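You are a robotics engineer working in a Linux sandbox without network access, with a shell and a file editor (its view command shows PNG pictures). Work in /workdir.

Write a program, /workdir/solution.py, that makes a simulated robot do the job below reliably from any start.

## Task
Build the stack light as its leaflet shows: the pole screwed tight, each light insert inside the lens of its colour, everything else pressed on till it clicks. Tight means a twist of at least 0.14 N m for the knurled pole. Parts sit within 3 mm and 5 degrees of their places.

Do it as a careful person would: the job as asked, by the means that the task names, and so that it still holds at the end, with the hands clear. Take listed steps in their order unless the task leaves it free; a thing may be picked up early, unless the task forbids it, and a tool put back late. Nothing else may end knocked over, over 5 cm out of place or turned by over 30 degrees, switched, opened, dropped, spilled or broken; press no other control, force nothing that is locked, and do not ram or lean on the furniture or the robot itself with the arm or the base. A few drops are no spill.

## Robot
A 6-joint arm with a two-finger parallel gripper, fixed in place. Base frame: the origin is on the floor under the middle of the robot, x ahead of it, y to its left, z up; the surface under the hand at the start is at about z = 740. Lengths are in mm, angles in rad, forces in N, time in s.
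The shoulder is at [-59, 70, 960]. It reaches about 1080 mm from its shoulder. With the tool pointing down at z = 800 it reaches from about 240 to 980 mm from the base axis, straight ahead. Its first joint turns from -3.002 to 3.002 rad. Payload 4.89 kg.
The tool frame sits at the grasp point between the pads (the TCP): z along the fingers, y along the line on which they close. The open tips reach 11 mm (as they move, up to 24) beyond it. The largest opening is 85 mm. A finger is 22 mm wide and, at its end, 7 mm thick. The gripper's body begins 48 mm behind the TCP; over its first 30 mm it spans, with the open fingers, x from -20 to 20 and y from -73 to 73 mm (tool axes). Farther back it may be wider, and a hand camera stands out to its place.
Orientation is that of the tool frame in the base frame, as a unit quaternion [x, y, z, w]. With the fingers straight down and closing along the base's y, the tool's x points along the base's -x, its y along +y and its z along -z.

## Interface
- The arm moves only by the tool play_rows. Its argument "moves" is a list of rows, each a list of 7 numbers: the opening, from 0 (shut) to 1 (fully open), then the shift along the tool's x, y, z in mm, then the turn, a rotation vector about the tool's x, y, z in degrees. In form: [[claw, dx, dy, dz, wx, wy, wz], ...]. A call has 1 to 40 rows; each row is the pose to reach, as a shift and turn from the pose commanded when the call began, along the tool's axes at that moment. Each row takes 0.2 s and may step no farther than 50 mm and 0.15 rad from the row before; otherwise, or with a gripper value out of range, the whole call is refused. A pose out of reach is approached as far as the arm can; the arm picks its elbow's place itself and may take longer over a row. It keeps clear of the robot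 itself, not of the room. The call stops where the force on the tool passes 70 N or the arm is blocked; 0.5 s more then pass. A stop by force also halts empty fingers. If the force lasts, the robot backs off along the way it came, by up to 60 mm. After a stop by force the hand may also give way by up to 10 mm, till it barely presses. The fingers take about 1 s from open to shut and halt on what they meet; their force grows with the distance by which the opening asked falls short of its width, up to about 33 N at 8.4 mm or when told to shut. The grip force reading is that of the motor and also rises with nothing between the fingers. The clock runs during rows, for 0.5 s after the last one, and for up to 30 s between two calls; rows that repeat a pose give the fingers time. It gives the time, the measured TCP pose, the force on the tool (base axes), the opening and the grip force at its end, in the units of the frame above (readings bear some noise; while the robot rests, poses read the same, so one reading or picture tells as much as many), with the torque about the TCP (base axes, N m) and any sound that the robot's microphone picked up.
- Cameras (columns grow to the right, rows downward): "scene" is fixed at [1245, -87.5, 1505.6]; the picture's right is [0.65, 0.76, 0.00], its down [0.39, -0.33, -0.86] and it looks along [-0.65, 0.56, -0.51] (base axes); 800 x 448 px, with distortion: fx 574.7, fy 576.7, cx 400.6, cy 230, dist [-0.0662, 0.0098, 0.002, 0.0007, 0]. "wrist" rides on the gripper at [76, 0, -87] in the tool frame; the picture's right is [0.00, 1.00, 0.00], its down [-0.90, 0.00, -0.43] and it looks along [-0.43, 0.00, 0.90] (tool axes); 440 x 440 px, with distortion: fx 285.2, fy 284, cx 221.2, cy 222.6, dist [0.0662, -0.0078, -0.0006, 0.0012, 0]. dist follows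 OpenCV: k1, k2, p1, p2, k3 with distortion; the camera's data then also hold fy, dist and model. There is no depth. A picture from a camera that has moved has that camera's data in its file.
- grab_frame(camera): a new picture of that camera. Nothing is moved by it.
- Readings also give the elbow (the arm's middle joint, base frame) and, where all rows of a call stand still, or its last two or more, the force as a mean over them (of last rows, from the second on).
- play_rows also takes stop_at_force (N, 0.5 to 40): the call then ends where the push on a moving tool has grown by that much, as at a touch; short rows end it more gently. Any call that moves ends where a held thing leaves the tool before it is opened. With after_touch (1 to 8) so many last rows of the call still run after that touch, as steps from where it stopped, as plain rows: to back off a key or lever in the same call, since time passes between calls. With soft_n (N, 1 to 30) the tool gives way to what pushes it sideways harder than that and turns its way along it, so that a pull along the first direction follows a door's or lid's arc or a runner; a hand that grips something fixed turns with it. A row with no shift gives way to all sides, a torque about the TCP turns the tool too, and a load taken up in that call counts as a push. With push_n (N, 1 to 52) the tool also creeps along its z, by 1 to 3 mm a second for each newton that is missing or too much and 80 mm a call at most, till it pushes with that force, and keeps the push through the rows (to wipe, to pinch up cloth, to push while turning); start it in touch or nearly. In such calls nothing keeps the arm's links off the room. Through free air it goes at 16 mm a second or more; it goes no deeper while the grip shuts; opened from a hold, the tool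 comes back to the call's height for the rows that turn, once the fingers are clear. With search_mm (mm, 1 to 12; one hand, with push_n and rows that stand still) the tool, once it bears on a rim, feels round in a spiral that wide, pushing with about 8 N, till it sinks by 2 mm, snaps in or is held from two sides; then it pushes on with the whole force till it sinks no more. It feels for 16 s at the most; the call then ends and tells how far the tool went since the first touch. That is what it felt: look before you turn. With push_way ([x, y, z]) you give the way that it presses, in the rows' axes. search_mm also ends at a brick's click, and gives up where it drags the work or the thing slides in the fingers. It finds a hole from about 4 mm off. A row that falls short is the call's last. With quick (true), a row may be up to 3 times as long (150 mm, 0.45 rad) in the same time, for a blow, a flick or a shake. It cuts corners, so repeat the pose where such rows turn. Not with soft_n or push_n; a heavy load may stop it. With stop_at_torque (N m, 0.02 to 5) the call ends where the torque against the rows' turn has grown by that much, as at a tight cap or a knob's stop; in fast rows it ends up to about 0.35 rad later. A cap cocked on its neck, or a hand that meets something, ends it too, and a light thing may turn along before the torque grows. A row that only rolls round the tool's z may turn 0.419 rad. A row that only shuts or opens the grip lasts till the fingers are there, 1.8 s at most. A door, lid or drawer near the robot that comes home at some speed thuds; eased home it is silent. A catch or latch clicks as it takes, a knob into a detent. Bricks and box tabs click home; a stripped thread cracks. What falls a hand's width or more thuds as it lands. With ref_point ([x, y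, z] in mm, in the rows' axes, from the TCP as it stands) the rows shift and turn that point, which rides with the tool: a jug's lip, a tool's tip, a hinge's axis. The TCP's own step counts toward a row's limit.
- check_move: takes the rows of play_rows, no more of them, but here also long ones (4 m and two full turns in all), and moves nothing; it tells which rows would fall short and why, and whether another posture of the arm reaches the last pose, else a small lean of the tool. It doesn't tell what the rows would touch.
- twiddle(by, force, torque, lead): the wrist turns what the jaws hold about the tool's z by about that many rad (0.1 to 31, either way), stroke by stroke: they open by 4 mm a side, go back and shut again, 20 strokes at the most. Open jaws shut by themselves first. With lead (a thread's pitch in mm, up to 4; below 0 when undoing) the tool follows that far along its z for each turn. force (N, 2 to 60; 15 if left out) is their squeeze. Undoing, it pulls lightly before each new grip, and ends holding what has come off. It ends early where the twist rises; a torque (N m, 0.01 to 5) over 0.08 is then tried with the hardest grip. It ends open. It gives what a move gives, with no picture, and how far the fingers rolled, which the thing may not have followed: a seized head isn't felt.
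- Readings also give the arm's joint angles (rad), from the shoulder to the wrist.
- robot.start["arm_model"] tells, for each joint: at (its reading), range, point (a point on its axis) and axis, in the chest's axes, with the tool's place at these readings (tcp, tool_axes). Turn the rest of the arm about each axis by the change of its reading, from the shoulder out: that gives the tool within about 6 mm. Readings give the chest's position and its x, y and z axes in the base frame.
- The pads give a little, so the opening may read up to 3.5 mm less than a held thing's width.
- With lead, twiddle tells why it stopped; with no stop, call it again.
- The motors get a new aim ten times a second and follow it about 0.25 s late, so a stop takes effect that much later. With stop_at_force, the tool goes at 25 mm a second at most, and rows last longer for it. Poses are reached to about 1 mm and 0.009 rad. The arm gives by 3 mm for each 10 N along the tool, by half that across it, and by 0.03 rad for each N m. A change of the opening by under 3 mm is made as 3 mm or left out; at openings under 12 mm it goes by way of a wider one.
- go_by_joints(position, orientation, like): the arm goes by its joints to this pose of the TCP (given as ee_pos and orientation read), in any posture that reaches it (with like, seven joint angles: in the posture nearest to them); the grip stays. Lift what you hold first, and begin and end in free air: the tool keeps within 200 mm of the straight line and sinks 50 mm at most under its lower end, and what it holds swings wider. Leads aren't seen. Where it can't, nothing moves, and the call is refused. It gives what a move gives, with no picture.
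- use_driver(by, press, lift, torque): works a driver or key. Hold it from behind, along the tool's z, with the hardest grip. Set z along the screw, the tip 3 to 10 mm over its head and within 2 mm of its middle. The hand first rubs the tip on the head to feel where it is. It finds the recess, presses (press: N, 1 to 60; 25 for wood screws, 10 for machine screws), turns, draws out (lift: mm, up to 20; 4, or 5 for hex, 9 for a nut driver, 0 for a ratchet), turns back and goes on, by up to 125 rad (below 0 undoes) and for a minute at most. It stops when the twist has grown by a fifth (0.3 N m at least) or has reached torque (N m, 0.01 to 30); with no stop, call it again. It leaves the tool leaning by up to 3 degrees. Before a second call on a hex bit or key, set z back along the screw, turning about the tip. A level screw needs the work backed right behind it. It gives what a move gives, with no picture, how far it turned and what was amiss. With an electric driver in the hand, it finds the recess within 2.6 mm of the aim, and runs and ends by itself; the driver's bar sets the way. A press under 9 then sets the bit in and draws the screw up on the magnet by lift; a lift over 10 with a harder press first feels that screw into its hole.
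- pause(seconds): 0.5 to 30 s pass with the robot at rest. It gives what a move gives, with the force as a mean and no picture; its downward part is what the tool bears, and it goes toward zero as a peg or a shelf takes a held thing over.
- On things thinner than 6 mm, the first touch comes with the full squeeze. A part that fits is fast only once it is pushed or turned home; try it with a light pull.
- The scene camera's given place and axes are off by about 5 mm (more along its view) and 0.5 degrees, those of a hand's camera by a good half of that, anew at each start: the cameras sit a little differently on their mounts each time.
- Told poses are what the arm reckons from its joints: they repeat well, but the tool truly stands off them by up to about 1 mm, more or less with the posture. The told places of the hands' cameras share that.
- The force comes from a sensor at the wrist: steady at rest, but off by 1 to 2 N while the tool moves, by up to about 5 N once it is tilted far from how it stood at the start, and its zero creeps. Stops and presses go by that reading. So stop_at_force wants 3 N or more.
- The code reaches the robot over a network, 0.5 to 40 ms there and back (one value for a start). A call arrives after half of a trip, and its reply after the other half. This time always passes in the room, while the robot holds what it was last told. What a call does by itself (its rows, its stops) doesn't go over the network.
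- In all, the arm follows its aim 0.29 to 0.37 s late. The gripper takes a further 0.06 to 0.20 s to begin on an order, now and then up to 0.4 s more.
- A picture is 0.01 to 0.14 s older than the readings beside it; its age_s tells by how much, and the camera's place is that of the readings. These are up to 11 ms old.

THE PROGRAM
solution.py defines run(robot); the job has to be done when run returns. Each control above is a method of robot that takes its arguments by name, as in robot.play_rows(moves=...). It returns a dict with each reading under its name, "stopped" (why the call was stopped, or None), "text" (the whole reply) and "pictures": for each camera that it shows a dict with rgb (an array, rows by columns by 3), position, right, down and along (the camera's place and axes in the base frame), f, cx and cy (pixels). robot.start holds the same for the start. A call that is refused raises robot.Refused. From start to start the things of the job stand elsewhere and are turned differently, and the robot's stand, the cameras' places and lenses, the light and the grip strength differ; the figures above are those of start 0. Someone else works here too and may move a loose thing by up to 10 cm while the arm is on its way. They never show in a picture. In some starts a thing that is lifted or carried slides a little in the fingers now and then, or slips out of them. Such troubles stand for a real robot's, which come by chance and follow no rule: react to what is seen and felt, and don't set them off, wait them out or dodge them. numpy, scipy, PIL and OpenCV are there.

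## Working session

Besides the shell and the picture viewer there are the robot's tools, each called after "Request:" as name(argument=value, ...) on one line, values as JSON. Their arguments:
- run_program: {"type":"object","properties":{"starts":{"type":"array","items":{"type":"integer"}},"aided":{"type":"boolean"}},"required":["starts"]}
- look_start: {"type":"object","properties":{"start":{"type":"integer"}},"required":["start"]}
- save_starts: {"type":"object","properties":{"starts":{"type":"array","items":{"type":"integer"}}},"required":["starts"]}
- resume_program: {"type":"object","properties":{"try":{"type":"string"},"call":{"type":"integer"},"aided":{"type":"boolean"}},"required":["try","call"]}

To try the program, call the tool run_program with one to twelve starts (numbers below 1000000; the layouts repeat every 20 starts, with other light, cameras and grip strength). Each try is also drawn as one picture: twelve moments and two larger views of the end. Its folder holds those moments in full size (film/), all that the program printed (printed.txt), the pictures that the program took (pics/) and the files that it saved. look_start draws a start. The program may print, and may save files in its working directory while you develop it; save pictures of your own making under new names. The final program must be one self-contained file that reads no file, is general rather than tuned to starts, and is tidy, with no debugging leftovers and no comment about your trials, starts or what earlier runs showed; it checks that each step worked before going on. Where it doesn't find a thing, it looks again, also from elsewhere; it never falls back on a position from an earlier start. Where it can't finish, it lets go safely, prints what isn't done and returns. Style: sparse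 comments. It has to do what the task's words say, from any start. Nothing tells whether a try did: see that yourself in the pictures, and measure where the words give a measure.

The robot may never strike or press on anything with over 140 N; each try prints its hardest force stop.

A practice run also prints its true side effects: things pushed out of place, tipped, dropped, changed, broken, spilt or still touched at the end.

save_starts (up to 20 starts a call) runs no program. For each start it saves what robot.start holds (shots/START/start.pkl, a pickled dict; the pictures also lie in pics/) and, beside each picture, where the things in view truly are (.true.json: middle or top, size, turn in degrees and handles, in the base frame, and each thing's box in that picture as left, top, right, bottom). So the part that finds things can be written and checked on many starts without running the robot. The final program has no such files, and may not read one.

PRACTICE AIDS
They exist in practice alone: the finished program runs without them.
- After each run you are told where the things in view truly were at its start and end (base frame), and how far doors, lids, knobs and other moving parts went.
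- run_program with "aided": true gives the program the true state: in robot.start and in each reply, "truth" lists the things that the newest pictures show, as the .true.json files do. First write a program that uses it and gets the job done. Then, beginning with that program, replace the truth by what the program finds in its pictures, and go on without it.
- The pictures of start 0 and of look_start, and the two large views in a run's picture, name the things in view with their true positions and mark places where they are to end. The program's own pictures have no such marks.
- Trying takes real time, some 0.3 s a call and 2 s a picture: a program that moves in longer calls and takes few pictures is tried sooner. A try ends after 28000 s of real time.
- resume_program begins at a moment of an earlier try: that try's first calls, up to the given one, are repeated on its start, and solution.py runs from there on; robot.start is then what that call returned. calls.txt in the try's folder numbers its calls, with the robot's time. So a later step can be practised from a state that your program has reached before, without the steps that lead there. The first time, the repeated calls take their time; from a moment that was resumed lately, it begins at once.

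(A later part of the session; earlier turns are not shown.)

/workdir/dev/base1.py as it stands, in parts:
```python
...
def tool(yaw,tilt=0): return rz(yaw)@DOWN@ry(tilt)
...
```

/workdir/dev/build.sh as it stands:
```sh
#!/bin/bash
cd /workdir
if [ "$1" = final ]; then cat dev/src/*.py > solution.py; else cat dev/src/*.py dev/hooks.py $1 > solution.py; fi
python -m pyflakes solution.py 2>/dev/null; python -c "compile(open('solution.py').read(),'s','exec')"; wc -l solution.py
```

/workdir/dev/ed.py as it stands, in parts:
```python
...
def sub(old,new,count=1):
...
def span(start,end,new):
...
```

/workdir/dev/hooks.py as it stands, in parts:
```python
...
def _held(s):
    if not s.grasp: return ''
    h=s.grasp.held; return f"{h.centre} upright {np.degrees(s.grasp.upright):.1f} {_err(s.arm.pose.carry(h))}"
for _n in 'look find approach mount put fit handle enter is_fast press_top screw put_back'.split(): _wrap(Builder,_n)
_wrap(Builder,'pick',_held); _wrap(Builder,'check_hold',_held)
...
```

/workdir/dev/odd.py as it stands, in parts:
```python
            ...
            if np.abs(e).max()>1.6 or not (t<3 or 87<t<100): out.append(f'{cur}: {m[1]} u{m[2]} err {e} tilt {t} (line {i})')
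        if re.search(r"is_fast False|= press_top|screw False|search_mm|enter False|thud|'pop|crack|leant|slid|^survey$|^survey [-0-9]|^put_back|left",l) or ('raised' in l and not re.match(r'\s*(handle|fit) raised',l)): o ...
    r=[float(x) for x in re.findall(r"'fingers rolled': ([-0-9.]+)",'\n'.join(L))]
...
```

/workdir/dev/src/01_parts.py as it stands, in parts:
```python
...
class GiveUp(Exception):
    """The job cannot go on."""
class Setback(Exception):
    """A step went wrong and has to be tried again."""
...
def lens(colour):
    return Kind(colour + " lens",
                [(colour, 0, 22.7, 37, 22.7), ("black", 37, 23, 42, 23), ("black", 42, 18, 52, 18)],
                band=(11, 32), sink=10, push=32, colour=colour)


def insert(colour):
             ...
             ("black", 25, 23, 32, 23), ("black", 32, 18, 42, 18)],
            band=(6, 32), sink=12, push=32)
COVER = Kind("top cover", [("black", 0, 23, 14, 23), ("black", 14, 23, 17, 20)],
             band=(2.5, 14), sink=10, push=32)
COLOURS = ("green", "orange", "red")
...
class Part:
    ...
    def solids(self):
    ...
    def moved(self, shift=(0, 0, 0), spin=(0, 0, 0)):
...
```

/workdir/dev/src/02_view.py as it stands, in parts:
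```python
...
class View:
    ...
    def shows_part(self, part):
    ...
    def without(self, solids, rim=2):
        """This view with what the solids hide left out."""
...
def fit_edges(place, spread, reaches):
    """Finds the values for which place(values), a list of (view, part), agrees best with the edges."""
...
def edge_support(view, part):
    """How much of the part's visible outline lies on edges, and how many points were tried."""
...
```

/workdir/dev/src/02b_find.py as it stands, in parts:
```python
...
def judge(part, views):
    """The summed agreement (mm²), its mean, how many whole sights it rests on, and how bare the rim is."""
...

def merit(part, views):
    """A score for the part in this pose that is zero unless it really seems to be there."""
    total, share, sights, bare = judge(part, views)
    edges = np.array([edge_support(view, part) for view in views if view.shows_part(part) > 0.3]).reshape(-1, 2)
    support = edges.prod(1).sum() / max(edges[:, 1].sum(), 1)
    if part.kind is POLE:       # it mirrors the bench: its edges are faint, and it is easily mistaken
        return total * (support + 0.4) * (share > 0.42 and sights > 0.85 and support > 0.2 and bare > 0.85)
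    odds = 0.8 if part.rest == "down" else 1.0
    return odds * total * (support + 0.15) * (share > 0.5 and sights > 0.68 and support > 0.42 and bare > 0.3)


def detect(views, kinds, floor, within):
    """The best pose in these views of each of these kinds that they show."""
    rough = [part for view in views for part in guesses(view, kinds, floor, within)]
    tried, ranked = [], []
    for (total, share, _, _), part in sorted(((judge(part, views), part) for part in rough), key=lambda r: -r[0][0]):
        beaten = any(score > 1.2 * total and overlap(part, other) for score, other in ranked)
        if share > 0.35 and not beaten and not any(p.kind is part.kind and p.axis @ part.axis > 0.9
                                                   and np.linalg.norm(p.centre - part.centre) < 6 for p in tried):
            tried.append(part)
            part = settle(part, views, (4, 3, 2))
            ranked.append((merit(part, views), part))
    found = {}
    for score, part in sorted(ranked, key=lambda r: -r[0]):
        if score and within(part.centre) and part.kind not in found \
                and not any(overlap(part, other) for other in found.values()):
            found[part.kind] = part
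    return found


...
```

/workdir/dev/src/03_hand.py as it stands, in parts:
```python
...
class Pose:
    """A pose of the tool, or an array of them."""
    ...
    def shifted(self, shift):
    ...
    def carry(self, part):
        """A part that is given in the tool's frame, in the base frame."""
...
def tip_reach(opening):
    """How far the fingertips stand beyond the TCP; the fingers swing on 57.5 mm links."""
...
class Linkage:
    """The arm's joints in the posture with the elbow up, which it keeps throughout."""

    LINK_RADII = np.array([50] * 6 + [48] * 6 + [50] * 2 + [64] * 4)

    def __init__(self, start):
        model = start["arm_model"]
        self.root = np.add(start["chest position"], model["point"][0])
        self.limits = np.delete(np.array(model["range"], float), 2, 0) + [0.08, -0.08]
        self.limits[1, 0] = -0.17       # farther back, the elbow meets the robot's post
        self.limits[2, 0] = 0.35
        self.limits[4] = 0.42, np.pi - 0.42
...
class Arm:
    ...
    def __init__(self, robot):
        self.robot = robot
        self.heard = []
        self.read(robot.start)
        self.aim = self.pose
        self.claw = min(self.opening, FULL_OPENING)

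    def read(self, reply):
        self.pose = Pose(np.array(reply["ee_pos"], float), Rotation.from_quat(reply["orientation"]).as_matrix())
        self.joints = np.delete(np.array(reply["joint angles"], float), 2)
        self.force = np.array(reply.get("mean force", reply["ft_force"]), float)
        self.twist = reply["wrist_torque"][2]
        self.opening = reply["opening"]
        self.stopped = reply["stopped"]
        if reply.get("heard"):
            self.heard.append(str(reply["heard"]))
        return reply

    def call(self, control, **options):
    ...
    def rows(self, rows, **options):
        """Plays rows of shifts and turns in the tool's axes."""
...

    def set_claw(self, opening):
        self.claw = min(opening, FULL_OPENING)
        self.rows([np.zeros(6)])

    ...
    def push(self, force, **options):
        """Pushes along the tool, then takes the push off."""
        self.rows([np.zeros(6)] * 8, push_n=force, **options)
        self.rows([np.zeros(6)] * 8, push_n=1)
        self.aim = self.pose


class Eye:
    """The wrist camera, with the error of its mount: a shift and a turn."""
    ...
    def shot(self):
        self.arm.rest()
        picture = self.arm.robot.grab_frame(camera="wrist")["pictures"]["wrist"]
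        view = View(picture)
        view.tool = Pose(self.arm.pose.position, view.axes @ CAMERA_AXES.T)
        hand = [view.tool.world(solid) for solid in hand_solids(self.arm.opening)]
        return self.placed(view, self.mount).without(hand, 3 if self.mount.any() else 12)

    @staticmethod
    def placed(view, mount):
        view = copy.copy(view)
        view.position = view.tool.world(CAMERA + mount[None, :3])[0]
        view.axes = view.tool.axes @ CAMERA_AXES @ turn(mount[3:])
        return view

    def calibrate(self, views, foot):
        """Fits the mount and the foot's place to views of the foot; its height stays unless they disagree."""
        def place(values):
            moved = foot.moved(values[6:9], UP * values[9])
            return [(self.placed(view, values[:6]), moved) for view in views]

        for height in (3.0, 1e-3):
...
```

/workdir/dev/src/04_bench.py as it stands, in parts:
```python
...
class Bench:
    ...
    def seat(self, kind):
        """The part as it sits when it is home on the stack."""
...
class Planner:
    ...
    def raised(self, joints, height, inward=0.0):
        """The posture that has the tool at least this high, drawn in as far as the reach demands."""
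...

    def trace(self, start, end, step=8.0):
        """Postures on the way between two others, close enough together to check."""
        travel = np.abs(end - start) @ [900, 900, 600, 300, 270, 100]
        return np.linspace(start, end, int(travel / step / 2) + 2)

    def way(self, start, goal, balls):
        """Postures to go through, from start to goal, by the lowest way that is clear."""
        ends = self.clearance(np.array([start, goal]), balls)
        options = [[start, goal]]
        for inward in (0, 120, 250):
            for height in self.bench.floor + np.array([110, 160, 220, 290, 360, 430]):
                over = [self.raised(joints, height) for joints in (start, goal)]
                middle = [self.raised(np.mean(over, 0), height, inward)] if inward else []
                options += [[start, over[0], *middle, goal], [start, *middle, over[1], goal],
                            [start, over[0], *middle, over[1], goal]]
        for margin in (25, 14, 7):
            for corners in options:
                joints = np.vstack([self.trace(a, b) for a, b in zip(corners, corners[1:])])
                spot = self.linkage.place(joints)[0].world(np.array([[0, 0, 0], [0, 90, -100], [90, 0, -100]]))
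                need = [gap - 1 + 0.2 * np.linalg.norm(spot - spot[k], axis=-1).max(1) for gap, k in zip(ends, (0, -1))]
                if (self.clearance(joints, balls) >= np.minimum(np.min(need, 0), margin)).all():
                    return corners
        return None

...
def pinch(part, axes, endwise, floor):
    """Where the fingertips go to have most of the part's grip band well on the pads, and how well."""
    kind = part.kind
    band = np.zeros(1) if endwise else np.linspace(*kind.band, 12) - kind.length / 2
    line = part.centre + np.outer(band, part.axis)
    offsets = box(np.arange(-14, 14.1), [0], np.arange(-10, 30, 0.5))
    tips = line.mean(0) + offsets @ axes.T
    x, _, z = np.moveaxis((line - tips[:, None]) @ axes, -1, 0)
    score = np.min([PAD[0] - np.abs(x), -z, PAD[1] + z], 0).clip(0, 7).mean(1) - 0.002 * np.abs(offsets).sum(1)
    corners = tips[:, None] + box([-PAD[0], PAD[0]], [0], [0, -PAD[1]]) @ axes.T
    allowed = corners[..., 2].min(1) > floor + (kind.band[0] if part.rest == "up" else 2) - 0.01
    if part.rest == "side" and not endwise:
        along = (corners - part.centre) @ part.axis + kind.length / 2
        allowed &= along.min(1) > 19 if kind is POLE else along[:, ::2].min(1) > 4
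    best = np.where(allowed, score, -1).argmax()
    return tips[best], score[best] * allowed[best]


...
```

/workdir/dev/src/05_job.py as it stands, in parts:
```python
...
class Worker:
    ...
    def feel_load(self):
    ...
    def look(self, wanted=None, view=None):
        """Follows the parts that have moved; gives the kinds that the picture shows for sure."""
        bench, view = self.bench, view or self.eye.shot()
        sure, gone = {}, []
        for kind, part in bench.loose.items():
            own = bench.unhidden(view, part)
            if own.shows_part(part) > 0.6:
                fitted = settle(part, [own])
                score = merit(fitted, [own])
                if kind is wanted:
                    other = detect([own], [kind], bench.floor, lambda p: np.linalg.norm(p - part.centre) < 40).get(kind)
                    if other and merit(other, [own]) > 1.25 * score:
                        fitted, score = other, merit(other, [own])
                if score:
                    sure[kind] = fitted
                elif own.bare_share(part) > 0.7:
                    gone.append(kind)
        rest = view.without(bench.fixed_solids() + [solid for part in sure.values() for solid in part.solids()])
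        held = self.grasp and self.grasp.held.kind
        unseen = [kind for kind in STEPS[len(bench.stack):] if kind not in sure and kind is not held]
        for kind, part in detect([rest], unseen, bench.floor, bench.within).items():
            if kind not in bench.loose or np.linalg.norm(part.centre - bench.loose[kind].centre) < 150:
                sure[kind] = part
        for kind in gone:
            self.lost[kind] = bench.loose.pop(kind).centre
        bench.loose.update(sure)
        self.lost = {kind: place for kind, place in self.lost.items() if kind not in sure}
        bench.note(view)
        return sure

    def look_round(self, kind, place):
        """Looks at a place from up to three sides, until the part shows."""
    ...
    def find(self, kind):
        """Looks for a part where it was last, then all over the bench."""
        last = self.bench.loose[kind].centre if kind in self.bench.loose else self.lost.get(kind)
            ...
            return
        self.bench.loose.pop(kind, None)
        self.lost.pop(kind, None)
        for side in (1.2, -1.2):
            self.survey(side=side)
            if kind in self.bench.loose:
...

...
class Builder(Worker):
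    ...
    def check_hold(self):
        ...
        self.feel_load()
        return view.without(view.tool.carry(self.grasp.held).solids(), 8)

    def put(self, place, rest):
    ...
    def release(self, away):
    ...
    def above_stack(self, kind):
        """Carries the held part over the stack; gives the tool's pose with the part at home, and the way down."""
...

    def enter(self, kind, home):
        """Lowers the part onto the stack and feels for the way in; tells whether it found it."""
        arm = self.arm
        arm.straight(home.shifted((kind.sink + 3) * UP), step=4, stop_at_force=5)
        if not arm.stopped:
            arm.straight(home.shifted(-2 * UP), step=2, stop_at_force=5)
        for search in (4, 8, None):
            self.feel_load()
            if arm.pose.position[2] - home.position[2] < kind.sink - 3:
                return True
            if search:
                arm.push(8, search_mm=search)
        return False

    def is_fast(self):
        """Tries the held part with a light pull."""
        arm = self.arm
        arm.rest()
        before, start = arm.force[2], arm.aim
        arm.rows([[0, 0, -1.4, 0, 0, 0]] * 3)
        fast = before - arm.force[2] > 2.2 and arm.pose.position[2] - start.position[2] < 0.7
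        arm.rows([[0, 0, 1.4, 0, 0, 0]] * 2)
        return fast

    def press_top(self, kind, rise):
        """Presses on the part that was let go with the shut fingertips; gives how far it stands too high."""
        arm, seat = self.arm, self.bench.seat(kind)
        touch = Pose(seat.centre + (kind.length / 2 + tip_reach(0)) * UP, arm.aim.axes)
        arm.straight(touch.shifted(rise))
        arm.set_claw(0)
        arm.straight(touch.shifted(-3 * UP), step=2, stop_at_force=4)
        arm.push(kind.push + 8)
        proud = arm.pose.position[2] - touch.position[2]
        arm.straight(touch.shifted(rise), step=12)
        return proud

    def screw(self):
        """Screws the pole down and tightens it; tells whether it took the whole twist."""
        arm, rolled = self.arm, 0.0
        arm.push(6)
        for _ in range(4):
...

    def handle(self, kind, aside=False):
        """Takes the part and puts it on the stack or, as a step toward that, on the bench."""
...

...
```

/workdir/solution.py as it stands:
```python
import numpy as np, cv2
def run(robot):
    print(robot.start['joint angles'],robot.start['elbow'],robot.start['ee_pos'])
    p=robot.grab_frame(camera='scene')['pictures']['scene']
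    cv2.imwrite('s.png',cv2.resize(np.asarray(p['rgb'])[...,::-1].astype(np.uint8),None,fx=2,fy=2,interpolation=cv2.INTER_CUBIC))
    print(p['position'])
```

View /workdir/view/a.png

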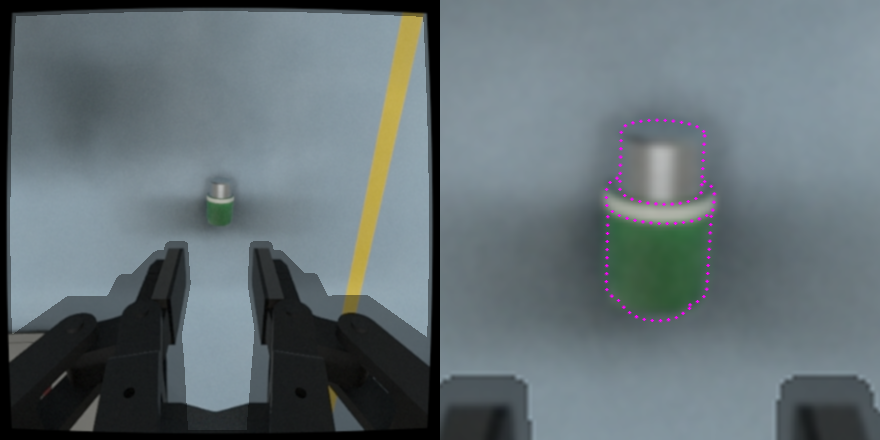

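```bash
cd /workdir
cat > /tmp/e.py <<'EOF'
import sys; sys.path.insert(0,'dev')
from ed import *
sub('np.array([50] * 6 + [48] * 6 + [50] * 2 + [64] * 4)','np.array([65, 65, 56, 56, 56, 56] + [65] * 6 + [52] * 2 + [68] * 4)')
span('def merit(part, views):','def detect(','''def merit(part, views, expected=False):
    """A score for the part in this pose that is zero unless it really seems to be there."""
    total, share, sights, bare = judge(part, views)
    edges = np.array([edge_support(view, part) for view in views if view.shows_part(part) > 0.3]).reshape(-1, 2)
    support = edges.prod(1).sum() / max(edges[:, 1].sum(), 1)
    if part.kind is POLE:       # it mirrors the bench: its edges are faint, and it is easily mistaken
        least = (0.33, 0.7, 0.15, 0.7) if expected else (0.42, 0.85, 0.2, 0.85)
        return total * (support + 0.4) * np.greater((share, sights, support, bare), least).all()
    least = 0.5, 0.68, 0.25 if share > 0.8 and (expected or part.kind.colour) else 0.42, 0.3
    odds = 0.8 if part.rest == "down" else 1.0
    return odds * total * (support + 0.15) * np.greater((share, sights, support, bare), least).all()


''')
sub('score = merit(fitted, [own])','score = merit(fitted, [own], expected=True)')
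sub('''                middle = [self.raised(np.mean(over, 0), height, inward)] if inward else []
                options += [[start, over[0], *middle, goal], [start, *middle, over[1], goal],
                            [start, over[0], *middle, over[1], goal]]
''','''                middle = [] if inward is None else [self.raised(self.hanging(np.mean(over, 0)), height, inward)]
                options += [[start, over[0], *middle, goal], [start, *middle, over[1], goal],
                            [start, over[0], *middle, over[1], goal]]
                if inward == 0:
                    straight = [self.raised(self.hanging(joints), height) for joints in over]
                    options.append([start, over[0], *straight, over[1], goal])
''')
sub('for inward in (0, 120, 250):','for inward in (None, 0, 120, 250):')
sub('''    def trace(self, start, end, step=8.0):''','''    @staticmethod
    def hanging(joints):
        """The posture with the wrist turned so that the fingers point down."""
        return np.r_[joints[:3], joints[1] + joints[2], np.pi / 2, joints[5]]

    def trace(self, start, end, step=8.0):''')
sub('''    allowed = corners[..., 2].min(1) > floor + (kind.band[0] if part.rest == "up" else 2) - 0.01
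''','''    lowest = part.centre[2] - kind.length / 2 + kind.band[0] if part.rest == "up" else floor + 2
    allowed = corners[..., 2].min(1) > lowest - 0.01
''')
sub('''        self.stopped = reply["stopped"]
        if reply.get("heard"):
            self.heard.append(str(reply["heard"]))
''','''        self.stopped = reply["stopped"] or next((key for key in reply if "leant on" in key), None)
        self.heard += str(reply.get("heard") or "")
''')
sub('''        self.heard = []
''','''        self.heard = ""
''')
sub('''        self.rows([np.zeros(6)] * 8, push_n=force, **options)
        self.rows([np.zeros(6)] * 8, push_n=1)
        self.aim = self.pose
''','''        self.rows([np.zeros(6)] * 8, push_n=force, **options)
        outcome = self.stopped or ""
        self.rows([np.zeros(6)] * 8, push_n=1)
        self.aim = self.pose
        return outcome
''')
sub('''"""Pushes along the tool, then takes the push off."""''','''"""Pushes along the tool, then takes the push off; gives why the push ended."""''')
sub('sink=10, push=32, colour=colour)','sink=10, push=30, colour=colour)')
sub('band=(6, 32), sink=12, push=32)','band=(6, 32), sink=12, push=30)')
sub('band=(2.5, 14), sink=10, push=32)','band=(2.5, 14), sink=10, push=30)')
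sub('''        self.bench.loose.pop(kind, None)
        self.lost.pop(kind, None)
        for side''','''        if last is not None and np.linalg.norm((last - self.bench.origin)[:2]) < 30:
            self.bench.loose[kind] = self.bench.seat(kind).moved(3 * UP)
            if self.look_round(kind, self.bench.loose[kind].centre):
                return
        self.bench.loose.pop(kind, None)
        self.lost.pop(kind, None)
        for side''')
sub('"""Looks for a part where it was last, then all over the bench."""','"""Looks for a part where it was last, on the stack if that is near, then all over the bench."""')
sub('''        return view.without(view.tool.carry(self.grasp.held).solids(), 8)
''','''
        def slid(by):
            return held.moved((0, 0, by[0]))

        self.slide = fit_edges(lambda by: [(view, view.tool.carry(slid(by)))], [6], (12, 6, 3, 2))
        return view.without(view.tool.carry(self.grasp.held).solids(), 8)
''')
span('    def enter(self, kind, home):','    def handle(self','''    def enter(self, kind, home):
        """Lowers the part onto the stack and feels for the way in; tells whether it found it."""
        arm = self.arm
        arm.touch_down(home, kind.sink + 3)
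        self.feel_load()
        if arm.pose.position[2] - home.position[2] < kind.sink - 3:
            return True
        for search in (4, 8):
            outcome = arm.push(8, search_mm=search)
            self.feel_load()
            if arm.pose.position[2] - home.position[2] < kind.sink - (0 if "sank" in outcome else 3):
                return True
        return False

    def screw(self):
        """Screws the pole down and tightens it; tells whether it went all the way and took the twist."""
        arm, rolled = self.arm, 0.0
        arm.push(6)
        for _ in range(3):
            rolled += arm.call(arm.robot.twiddle, by=22, force=20, torque=TIGHT, lead=LEAD).get("fingers rolled", 0)
            if arm.stopped:
                break
        free = arm.twist
        arm.set_claw(0)
        for _ in range(12):
            arm.rows([[0, 0, 0, 0, 0, 2]] * 3)
            if arm.twist - free > TIGHT:
                break
        arm.aim = arm.pose
        return arm.twist - free > 0.8 * TIGHT

    def press(self):
        """Presses on the top of the stack with the shut fingertips until all of it is home; tells whether it is."""
        arm, top = self.arm, self.bench.stack[-1]
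        touch = Pose(top.centre + (top.kind.length / 2 + tip_reach(0)) * UP, arm.aim.axes)
        arm.straight(touch.shifted(25 * UP), stop_at_force=5)
        arm.set_claw(0)
        arm.touch_down(touch, 8)
        home = False
        for force in (top.kind.push, top.kind.push + 14):
            if not home and arm.pose.position[2] - touch.position[2] < top.kind.sink - 3:
                arm.push(force)
                home = arm.clicked() and arm.pose.position[2] - touch.position[2] < 1.5
        home = home or arm.pose.position[2] - touch.position[2] < 0.5
        arm.straight(touch.shifted(30 * UP), step=10)
        return home

    def mount(self, kind):
        arm, bench = self.arm, self.bench
        home, rise = self.above_stack(kind)
        arm.heard = ""
        if not self.enter(kind, home):
            arm.straight(arm.pose.shifted(rise), step=8)
            raise Setback(f"the {kind.name} did not go in")
        if kind is POLE and not self.screw():
            arm.straight(arm.pose.shifted(rise), step=4, stop_at_force=5)
            if not arm.stopped:
                raise Setback("the pole did not take the thread")
            self.release(rise)
            raise GiveUp("the pole does not come tight")
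        self.release((bench.seat(kind).centre[2] + kind.length / 2 + tip_reach(0) + 25 - arm.pose.position[2]) * UP)
        bench.stack.append(bench.seat(kind))
        if kind is not POLE and not self.press():
            bench.loose[kind] = bench.stack.pop().moved(3 * UP)
            raise Setback(f"the {kind.name} did not click home")

''')
sub('''    def set_claw(self, opening):''','''    def touch_down(self, goal, slow_from):
        """Goes down until it touches something, at most a little past the goal."""
        if self.straight(goal.shifted(slow_from * UP), step=4, stop_at_force=5):
            self.straight(goal.shifted(-4 * UP), step=1.5, stop_at_force=4)

    def clicked(self):
        """Whether a click was heard and nothing has come undone since."""
        return self.heard.rfind("snap") > self.heard.rfind("pop")

    def set_claw(self, opening):''')
sub("enter is_fast press_top screw put_back","enter press screw put_back")
sub('''return f"{h.centre} upright''','''return f"{h.centre} sl{getattr(s,'slide','')} upright''')
EOF
python /tmp/e.py && dev/build.sh && sed -i 's/is_fast False|= press_top|/= press False|/' dev/odd.py
```

```text
1659 solution.py
```

Request:
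run_program(starts=[11,12,13,14,15,16,17,18,19,5], aided=true)

```text
start 11: the program ran to its end; ended at 798 s after 404 calls; force stops 0; side effects: none; picture: runs/016_start11/film.png
truly, at the start (base frame, mm): knurled pole middle [722.0, -628.0, 754.0], turned -77.0 degrees; black terminal base middle [563.0, -114.0, 761.0], turned 165.0 degrees; green light insert middle [359.0, -71.0, 749.0], turned 19.0 degrees; green lens middle [559.0, -416.0, 766.0], turned -131.0 degrees; orange light insert middle [675.0, -338.0, 749.0], turned -60.0 degrees; orange lens middle [708.0, -133.0, 766.0], turned 17.0 degrees; red light insert middle [649.0, -164.0, 749.0], turned -82.0 degrees; red lens middle [659.0, -540.0, 766.0], turned 60.0 degrees; black top cover middle [605.0, -37.0, 748.0], turned 18.0 degrees; stack light leaflet middle [857.0, -283.0, 873.0], turned -88.0 degrees
truly, at the end (base frame, mm): knurled pole middle [575.0, -320.0, 788.0], turned -113.0 degrees; black terminal base middle [575.0, -320.0, 825.0], turned 150.0 degrees; green lens middle [575.0, -320.0, 862.0], turned -131.0 degrees; orange lens middle [575.0, -320.0, 904.0], turned 2.0 degrees; red lens middle [575.0, -320.0, 946.0], turned 61.0 degrees; black top cover middle [575.0, -320.0, 971.0], turned -13.0 degrees
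Trying again: the fingers did not get the orange light insert.
calls 404 shots 50 time 798.1 cpu 54

start 12: the program ran to its end; ended at 732 s after 367 calls; force stops 0; side effects: none; picture: runs/016_start12/film.png
truly, at the start (base frame, mm): knurled pole middle [380.0, 538.0, 754.0], turned 16.0 degrees; black terminal base middle [388.0, 694.0, 761.0], turned 157.0 degrees; green light insert middle [217.0, 884.0, 749.0], turned 140.0 degrees; green lens middle [605.0, 633.0, 766.0], turned -91.0 degrees; orange light insert middle [592.0, 550.0, 749.0], turned -146.0 degrees; orange lens middle [212.0, 673.0, 766.0], turned 110.0 degrees; red light insert middle [345.0, 619.0, 749.0], turned -111.0 degrees; red lens middle [587.0, 725.0, 766.0], turned -91.0 degrees; black top cover middle [303.0, 500.0, 748.0], turned -100.0 degrees; brass cup holder middle [-10.0, 615.0, 763.0], turned -90.0 degrees; brass cup holder middle [-10.0, 670.0, 763.0], turned -90.0 degrees; brass cup holder middle [50.0, 615.0, 763.0], turned -90.0 degrees; brass cup holder middle [50.0, 670.0, 763.0], turned -90.0 degrees; red suction cup middle [-5.0, 725.0, 755.0], turned -90.0 degrees; red suction cup middle [60.0, 725.0, 755.0], turned -90.0 degrees; black thumb nut middle [112.0, 645.0, 747.0], turned -90.0 degrees
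truly, at the end (base frame, mm): knurled pole middle [470.0, 675.0, 788.0], turned 16.0 degrees; black terminal base middle [470.0, 675.0, 825.0], turned 157.0 degrees; green lens middle [470.0, 675.0, 862.0], turned -76.0 degrees; orange lens middle [470.0, 675.0, 904.0], turned 94.0 degrees; red lens middle [470.0, 675.0, 946.0], turned -91.0 degrees; black top cover middle [470.0, 675.0, 971.0], turned -100.0 degrees
calls 367 shots 44 time 732.1 cpu 47

start 13: the program ran to its end; ended at 815 s after 414 calls; force stops 0; side effects: none; picture: runs/016_start13/film.png
truly, at the start (base frame, mm): knurled pole middle [401.0, 824.0, 754.0], turned -93.0 degrees; black terminal base middle [171.0, 789.0, 761.0], turned -125.0 degrees; green light insert middle [259.0, 739.0, 749.0], turned 160.0 degrees; green lens middle [480.0, 647.0, 766.0], turned -145.0 degrees; orange light insert middle [501.0, 828.0, 749.0], turned 12.0 degrees; orange lens middle [62.0, 921.0, 766.0], turned 143.0 degrees; red light insert middle [137.0, 546.0, 749.0], turned -76.0 degrees; red lens middle [653.0, 751.0, 766.0], turned 28.0 degrees; black top cover middle [303.0, 608.0, 748.0], turned -91.0 degrees; brass cup holder middle [-50.0, 665.0, 763.0], turned -90.0 degrees; black thumb nut middle [12.0, 695.0, 747.0], turned -90.0 degrees; brass cup holder middle [-110.0, 665.0, 763.0], turned -90.0 degrees; brass cup holder middle [-50.0, 720.0, 763.0], turned -90.0 degrees; brass cup holder middle [-110.0, 720.0, 763.0], turned -90.0 degrees; red suction cup middle [-40.0, 775.0, 755.0], turned -90.0 degrees; red suction cup middle [-105.0, 775.0, 755.0], turned -90.0 degrees
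truly, at the end (base frame, mm): knurled pole middle [370.0, 725.0, 788.0], turned 5.0 degrees; black terminal base middle [370.0, 725.0, 825.0], turned -141.0 degrees; green lens middle [370.0, 725.0, 862.0], turned -130.0 degrees; orange lens middle [370.0, 725.0, 904.0], turned 173.0 degrees; red lens middle [370.0, 725.0, 947.0], turned 44.0 degrees; black top cover middle [370.0, 725.0, 971.0], turned -75.0 degrees
Trying again: the fingers did not get the top cover.
calls 414 shots 51 time 815.0 cpu 54

start 14: the program ran to its end; ended at 783 s after 384 calls; force stops 0; side effects: none; picture: runs/016_start14/film.png
truly, at the start (base frame, mm): knurled pole middle [223.0, 596.0, 754.0], turned 79.0 degrees; black terminal base middle [354.0, 761.0, 761.0], turned -87.0 degrees; green light insert middle [283.0, 822.0, 749.0], turned -148.0 degrees; green lens middle [506.0, 733.0, 766.0], turned -175.0 degrees; orange light insert middle [376.0, 576.0, 749.0], turned 129.0 degrees; orange lens middle [39.0, 733.0, 766.0], turned 40.0 degrees; red light insert middle [85.0, 662.0, 749.0], turned -26.0 degrees; red lens middle [621.0, 691.0, 766.0], turned 30.0 degrees; black top cover middle [191.0, 715.0, 748.0], turned -147.0 degrees; brass cup holder middle [-160.0, 615.0, 763.0], turned -90.0 degrees; brass cup holder middle [-160.0, 670.0, 763.0], turned -90.0 degrees; brass cup holder middle [-100.0, 615.0, 763.0], turned -90.0 degrees; brass cup holder middle [-100.0, 670.0, 763.0], turned -90.0 degrees; red suction cup middle [-155.0, 725.0, 755.0], turned -90.0 degrees; red suction cup middle [-90.0, 725.0, 755.0], turned -90.0 degrees; black thumb nut middle [-38.0, 645.0, 747.0], turned -90.0 degrees
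truly, at the end (base frame, mm): knurled pole middle [320.0, 675.0, 788.0], turned 1.0 degrees; black terminal base middle [320.0, 675.0, 825.0], turned -86.0 degrees; green lens middle [320.0, 675.0, 862.0], turned -161.0 degrees; orange lens middle [320.0, 675.0, 904.0], turned 7.0 degrees; red lens middle [320.0, 675.0, 946.0], turned 45.0 degrees; black top cover middle [320.0, 675.0, 971.0], turned -161.0 degrees
Trying again: the knurled pole did not go in.
calls 384 shots 47 time 783.2 cpu 47

start 15: the program ran to its end; ended at 798 s after 408 calls; force stops 0; side effects: none; picture: runs/016_start15/film.png
truly, at the start (base frame, mm): knurled pole middle [442.0, 526.0, 754.0], turned -150.0 degrees; black terminal base middle [37.0, 499.0, 761.0], turned 155.0 degrees; green light insert middle [347.0, 447.0, 749.0], turned 146.0 degrees; green lens middle [413.0, 625.0, 766.0], turned 119.0 degrees; orange light insert middle [167.0, 499.0, 749.0], turned -42.0 degrees; orange lens middle [117.0, 580.0, 766.0], turned -9.0 degrees; red light insert middle [232.0, 664.0, 749.0], turned 107.0 degrees; red lens middle [549.0, 711.0, 766.0], turned -100.0 degrees; black top cover middle [50.0, 696.0, 748.0], turned -37.0 degrees; brass cup holder middle [-150.0, 515.0, 763.0], turned -90.0 degrees; brass cup holder middle [-210.0, 515.0, 763.0], turned -90.0 degrees; brass cup holder middle [-150.0, 570.0, 763.0], turned -90.0 degrees; brass cup holder middle [-210.0, 570.0, 763.0], turned -90.0 degrees; black thumb nut middle [-88.0, 545.0, 747.0], turned -90.0 degrees; red suction cup middle [-140.0, 625.0, 755.0], turned -90.0 degrees; red suction cup middle [-205.0, 625.0, 755.0], turned -90.0 degrees
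truly, at the end (base frame, mm): knurled pole middle [270.0, 575.0, 788.0], turned 173.0 degrees; black terminal base middle [270.0, 575.0, 825.0], turned 141.0 degrees; green lens middle [270.0, 575.0, 862.0], turned 134.0 degrees; orange lens middle [270.0, 575.0, 904.0], turned -24.0 degrees; red lens middle [270.0, 575.0, 946.0], turned -85.0 degrees; black top cover middle [270.0, 575.0, 971.0], turned -52.0 degrees
Trying again: the green light insert slipped out of the fingers.
calls 408 shots 51 time 797.5 cpu 56

start 16: the program ran to its end; ended at 1086 s after 553 calls; force stops 0; side effects: none; picture: runs/016_start16/film.png
truly, at the start (base frame, mm): knurled pole middle [200.0, 649.0, 754.0], turned 69.0 degrees; black terminal base middle [267.0, 523.0, 761.0], turned 81.0 degrees; green light insert middle [200.0, 848.0, 749.0], turned -100.0 degrees; green lens middle [487.0, 676.0, 766.0], turned 148.0 degrees; orange light insert middle [303.0, 842.0, 749.0], turned -60.0 degrees; orange lens middle [406.0, 588.0, 766.0], turned 33.0 degrees; red light insert middle [403.0, 786.0, 749.0], turned 21.0 degrees; red lens middle [311.0, 607.0, 766.0], turned 9.0 degrees; black top cover middle [121.0, 818.0, 748.0], turned 14.0 degrees; brass cup holder middle [-160.0, 665.0, 763.0], turned -90.0 degrees; brass cup holder middle [-100.0, 665.0, 763.0], turned -90.0 degrees; brass cup holder middle [-160.0, 720.0, 763.0], turned -90.0 degrees
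truly, at the end (base frame, mm): knurled pole middle [320.0, 725.0, 788.0], turned -159.0 degrees; black terminal base middle [320.0, 725.0, 825.0], turned 81.0 degrees; green lens middle [320.0, 725.0, 862.0], turned 157.0 degrees; orange lens middle [320.0, 725.0, 904.0], turned -28.0 degrees; red lens middle [320.0, 725.0, 946.0], turned -96.0 degrees; black top cover middle [320.0, 725.0, 971.0], turned -7.0 degrees
Trying again: the knurled pole slipped out of the fingers.
Trying again: the orange light insert slipped out of the fingers.
!! 331 {'heard': 'thud', 'stopped in row 7': 'the held thing left the tool; the commanded pose is now the measured one'}
Trying again: the orange lens slipped out of the fingers.
Trying again: the red lens did not go in.
Trying again: the top cover slipped out of the fingers.
calls 553 shots 74 time 1086.5 cpu 75

start 17: the program ran to its end; ended at 1037 s after 532 calls; force stops 0; side effects: none; picture: runs/016_start17/film.png
truly, at the start (base frame, mm): knurled pole middle [618.0, 608.0, 754.0], turned -122.0 degrees; black terminal base middle [205.0, 585.0, 761.0], turned -40.0 degrees; green light insert middle [309.0, 515.0, 749.0], turned 121.0 degrees; green lens middle [511.0, 579.0, 766.0], turned 51.0 degrees; orange light insert middle [622.0, 713.0, 749.0], turned 170.0 degrees; orange lens middle [452.0, 700.0, 766.0], turned -127.0 degrees; red light insert middle [71.0, 628.0, 749.0], turned 113.0 degrees; red lens middle [306.0, 699.0, 766.0], turned -129.0 degrees; black top cover middle [171.0, 744.0, 748.0], turned -17.0 degrees; black thumb nut middle [62.0, 545.0, 747.0], turned -90.0 degrees; brass cup holder middle [0.0, 570.0, 763.0], turned -90.0 degrees; brass cup holder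 middle [0.0, 515.0, 763.0], turned -90.0 degrees; red suction cup middle [10.0, 625.0, 755.0], turned -90.0 degrees; brass cup holder middle [-60.0, 570.0, 763.0], turned -90.0 degrees; brass cup holder middle [-60.0, 515.0, 763.0], turned -90.0 degrees; red suction cup middle [-55.0, 625.0, 755.0], turned -90.0 degrees
truly, at the end (base frame, mm): knurled pole middle [420.0, 575.0, 788.0], turned -56.0 degrees; black terminal base middle [420.0, 575.0, 825.0], turned -52.0 degrees; green lens middle [420.0, 575.0, 862.0], turned 51.0 degrees; orange lens middle [420.0, 575.0, 904.0], turned -128.0 degrees; red lens middle [420.0, 575.0, 946.0], turned -144.0 degrees; black top cover middle [423.0, 576.0, 981.0], turned -155.0 degrees
Trying again: the knurled pole slipped out of the fingers.
Trying again: the knurled pole did not go in.
!! 180 {'heard': 'thud', 'stopped in row 6': 'the held thing left the tool; the commanded pose is now the measured one'}
Trying again: the green light insert slipped out of the fingers.
Trying again: the green lens slipped out of the fingers.
Trying again: the green lens slipped out of the fingers.
!! 401 {'heard': 'thud', 'stopped in row 7': 'the held thing left the tool; the commanded pose is now the measured one'}
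Trying again: the red light insert slipped out of the fingers.
!! 500 {'heard': 'thud', 'stopped in row 10': 'the held thing left the tool; the commanded pose is now the measured one'}
Trying again: the top cover slipped out of the fingers.
calls 532 shots 66 time 1036.8 cpu 61

start 18: the program ran to its end; ended at 843 s after 399 calls; force stops 0; side effects: none; picture: runs/016_start18/film.png
truly, at the start (base frame, mm): knurled pole middle [559.0, 649.0, 754.0], turned 144.0 degrees; black terminal base middle [98.0, 820.0, 761.0], turned -87.0 degrees; green light insert middle [242.0, 644.0, 749.0], turned 75.0 degrees; green lens middle [516.0, 486.0, 766.0], turned -154.0 degrees; orange light insert middle [720.0, 784.0, 749.0], turned 4.0 degrees; orange lens middle [565.0, 730.0, 766.0], turned 131.0 degrees; red light insert middle [272.0, 875.0, 749.0], turned -76.0 degrees; red lens middle [433.0, 833.0, 766.0], turned -175.0 degrees; black top cover middle [448.0, 634.0, 748.0], turned 22.0 degrees; brass cup holder middle [0.0, 665.0, 763.0], turned -90.0 degrees; brass cup holder middle [-60.0, 665.0, 763.0], turned -90.0 degrees; black thumb nut middle [62.0, 695.0, 747.0], turned -90.0 degrees; brass cup holder middle [0.0, 720.0, 763.0], turned -90.0 degrees; brass cup holder middle [-60.0, 720.0, 763.0], turned -90.0 degrees; red suction cup middle [10.0, 775.0, 755.0], turned -90.0 degrees; red suction cup middle [-55.0, 775.0, 755.0], turned -90.0 degrees
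truly, at the end (base frame, mm): knurled pole middle [420.0, 725.0, 788.0], turned -40.0 degrees; black terminal base middle [420.0, 725.0, 825.0], turned -117.0 degrees; green lens middle [420.0, 725.0, 862.0], turned -139.0 degrees; orange lens middle [420.0, 725.0, 904.0], turned 143.0 degrees; red lens middle [420.0, 725.0, 946.0], turned 170.0 degrees; black top cover middle [420.0, 725.0, 971.0], turned 22.0 degrees
Trying again: the red light insert slipped out of the fingers.
calls 399 shots 47 time 842.6 cpu 58

start 19: the program ran to its end; ended at 818 s after 399 calls; force stops 0; side effects: none; picture: runs/016_start19/film.png
truly, at the start (base frame, mm): knurled pole middle [243.0, 688.0, 754.0], turned 46.0 degrees; black terminal base middle [243.0, 597.0, 761.0], turned -23.0 degrees; green light insert middle [41.0, 650.0, 749.0], turned 41.0 degrees; green lens middle [584.0, 583.0, 766.0], turned 104.0 degrees; orange light insert middle [661.0, 676.0, 749.0], turned -149.0 degrees; orange lens middle [454.0, 440.0, 766.0], turned -100.0 degrees; red light insert middle [90.0, 569.0, 749.0], turned 164.0 degrees; red lens middle [486.0, 632.0, 766.0], turned -164.0 degrees; black top cover middle [213.0, 445.0, 748.0], turned 116.0 degrees; black thumb nut middle [12.0, 595.0, 747.0], turned -90.0 degrees; stack light leaflet middle [447.0, 889.0, 873.0], turned -8.0 degrees; brass cup holder middle [-50.0, 565.0, 763.0], turned -90.0 degrees; brass cup holder middle [-50.0, 620.0, 763.0], turned -90.0 degrees
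truly, at the end (base frame, mm): knurled pole middle [370.0, 625.0, 788.0], turned -179.0 degrees; black terminal base middle [370.0, 625.0, 825.0], turned -38.0 degrees; green lens middle [370.0, 625.0, 862.0], turned 118.0 degrees; orange lens middle [370.0, 625.0, 904.0], turned -85.0 degrees; red lens middle [370.0, 625.0, 946.0], turned -164.0 degrees; black top cover middle [370.0, 625.0, 971.0], turned 116.0 degrees
calls 399 shots 47 time 818.2 cpu 49

start 5: the program ran to its end; ended at 848 s after 426 calls; force stops 0; side effects: none; picture: runs/016_start5/film.png
truly, at the start (base frame, mm): knurled pole middle [674.0, 701.0, 754.0], turned 87.0 degrees; black terminal base middle [370.0, 689.0, 761.0], turned -59.0 degrees; green light insert middle [302.0, 547.0, 749.0], turned -131.0 degrees; green lens middle [515.0, 532.0, 766.0], turned 118.0 degrees; orange light insert middle [436.0, 614.0, 749.0], turned 57.0 degrees; orange lens middle [238.0, 595.0, 766.0], turned 103.0 degrees; red light insert middle [80.0, 740.0, 749.0], turned -12.0 degrees; red lens middle [342.0, 477.0, 766.0], turned -16.0 degrees; black top cover middle [190.0, 695.0, 748.0], turned 170.0 degrees; black thumb nut middle [12.0, 545.0, 747.0], turned -90.0 degrees; brass cup holder middle [-50.0, 515.0, 763.0], turned -90.0 degrees; brass cup holder middle [-50.0, 570.0, 763.0], turned -90.0 degrees; red suction cup middle [-40.0, 625.0, 755.0], turned -90.0 degrees; brass cup holder middle [-110.0, 515.0, 763.0], turned -90.0 degrees; brass cup holder middle [-110.0, 570.0, 763.0], turned -90.0 degrees; red suction cup middle [-105.0, 625.0, 755.0], turned -90.0 degrees
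truly, at the end (base frame, mm): knurled pole middle [370.0, 575.0, 788.0], turned 161.0 degrees; black terminal base middle [370.0, 575.0, 825.0], turned -59.0 degrees; green lens middle [370.0, 575.0, 862.0], turned 131.0 degrees; orange lens middle [370.0, 575.0, 904.0], turned 88.0 degrees; red lens middle [370.0, 575.0, 946.0], turned -16.0 degrees; black top cover middle [370.0, 575.0, 971.0], turned 154.0 degrees
Trying again: the green light insert slipped out of the fingers.
Trying again: the green light insert slipped out of the fingers.
Trying again: the green light insert slipped out of the fingers.
calls 426 shots 53 time 847.5 cpu 62
```

```bash
cd /workdir; ls; ls dev dev/src; wc -l dev/src/*; cat dev/build.sh
```

```text
dev
pics
runs
shots
solution.py
start0
view
dev:
base0.py
base1.py
build.sh
cam0.py
dv.py
ed.py
feet.pkl
hooks.py
m1.pkl
mont.py
moves.py
odd.py
sm.sh
src
stats.py
t1.py
t_cal.py
t_dim.py
t_scene.py
t_survey.py
x_collect.py
x_probe.py

dev/src:
01_parts.py
02_view.py
02b_find.py
03_hand.py
04_bench.py
05_job.py
  151 dev/src/01_parts.py
  240 dev/src/02_view.py
  170 dev/src/02b_find.py
  240 dev/src/03_hand.py
  349 dev/src/04_bench.py
  433 dev/src/05_job.py
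 1583 total
#!/bin/bash
cd /workdir
if [ "$1" = final ]; then cat dev/src/*.py > solution.py; else cat dev/src/*.py dev/hooks.py $1 > solution.py; fi
python -m pyflakes solution.py 2>/dev/null; python -c "compile(open('solution.py').read(),'s','exec')"; wc -l solution.py
```

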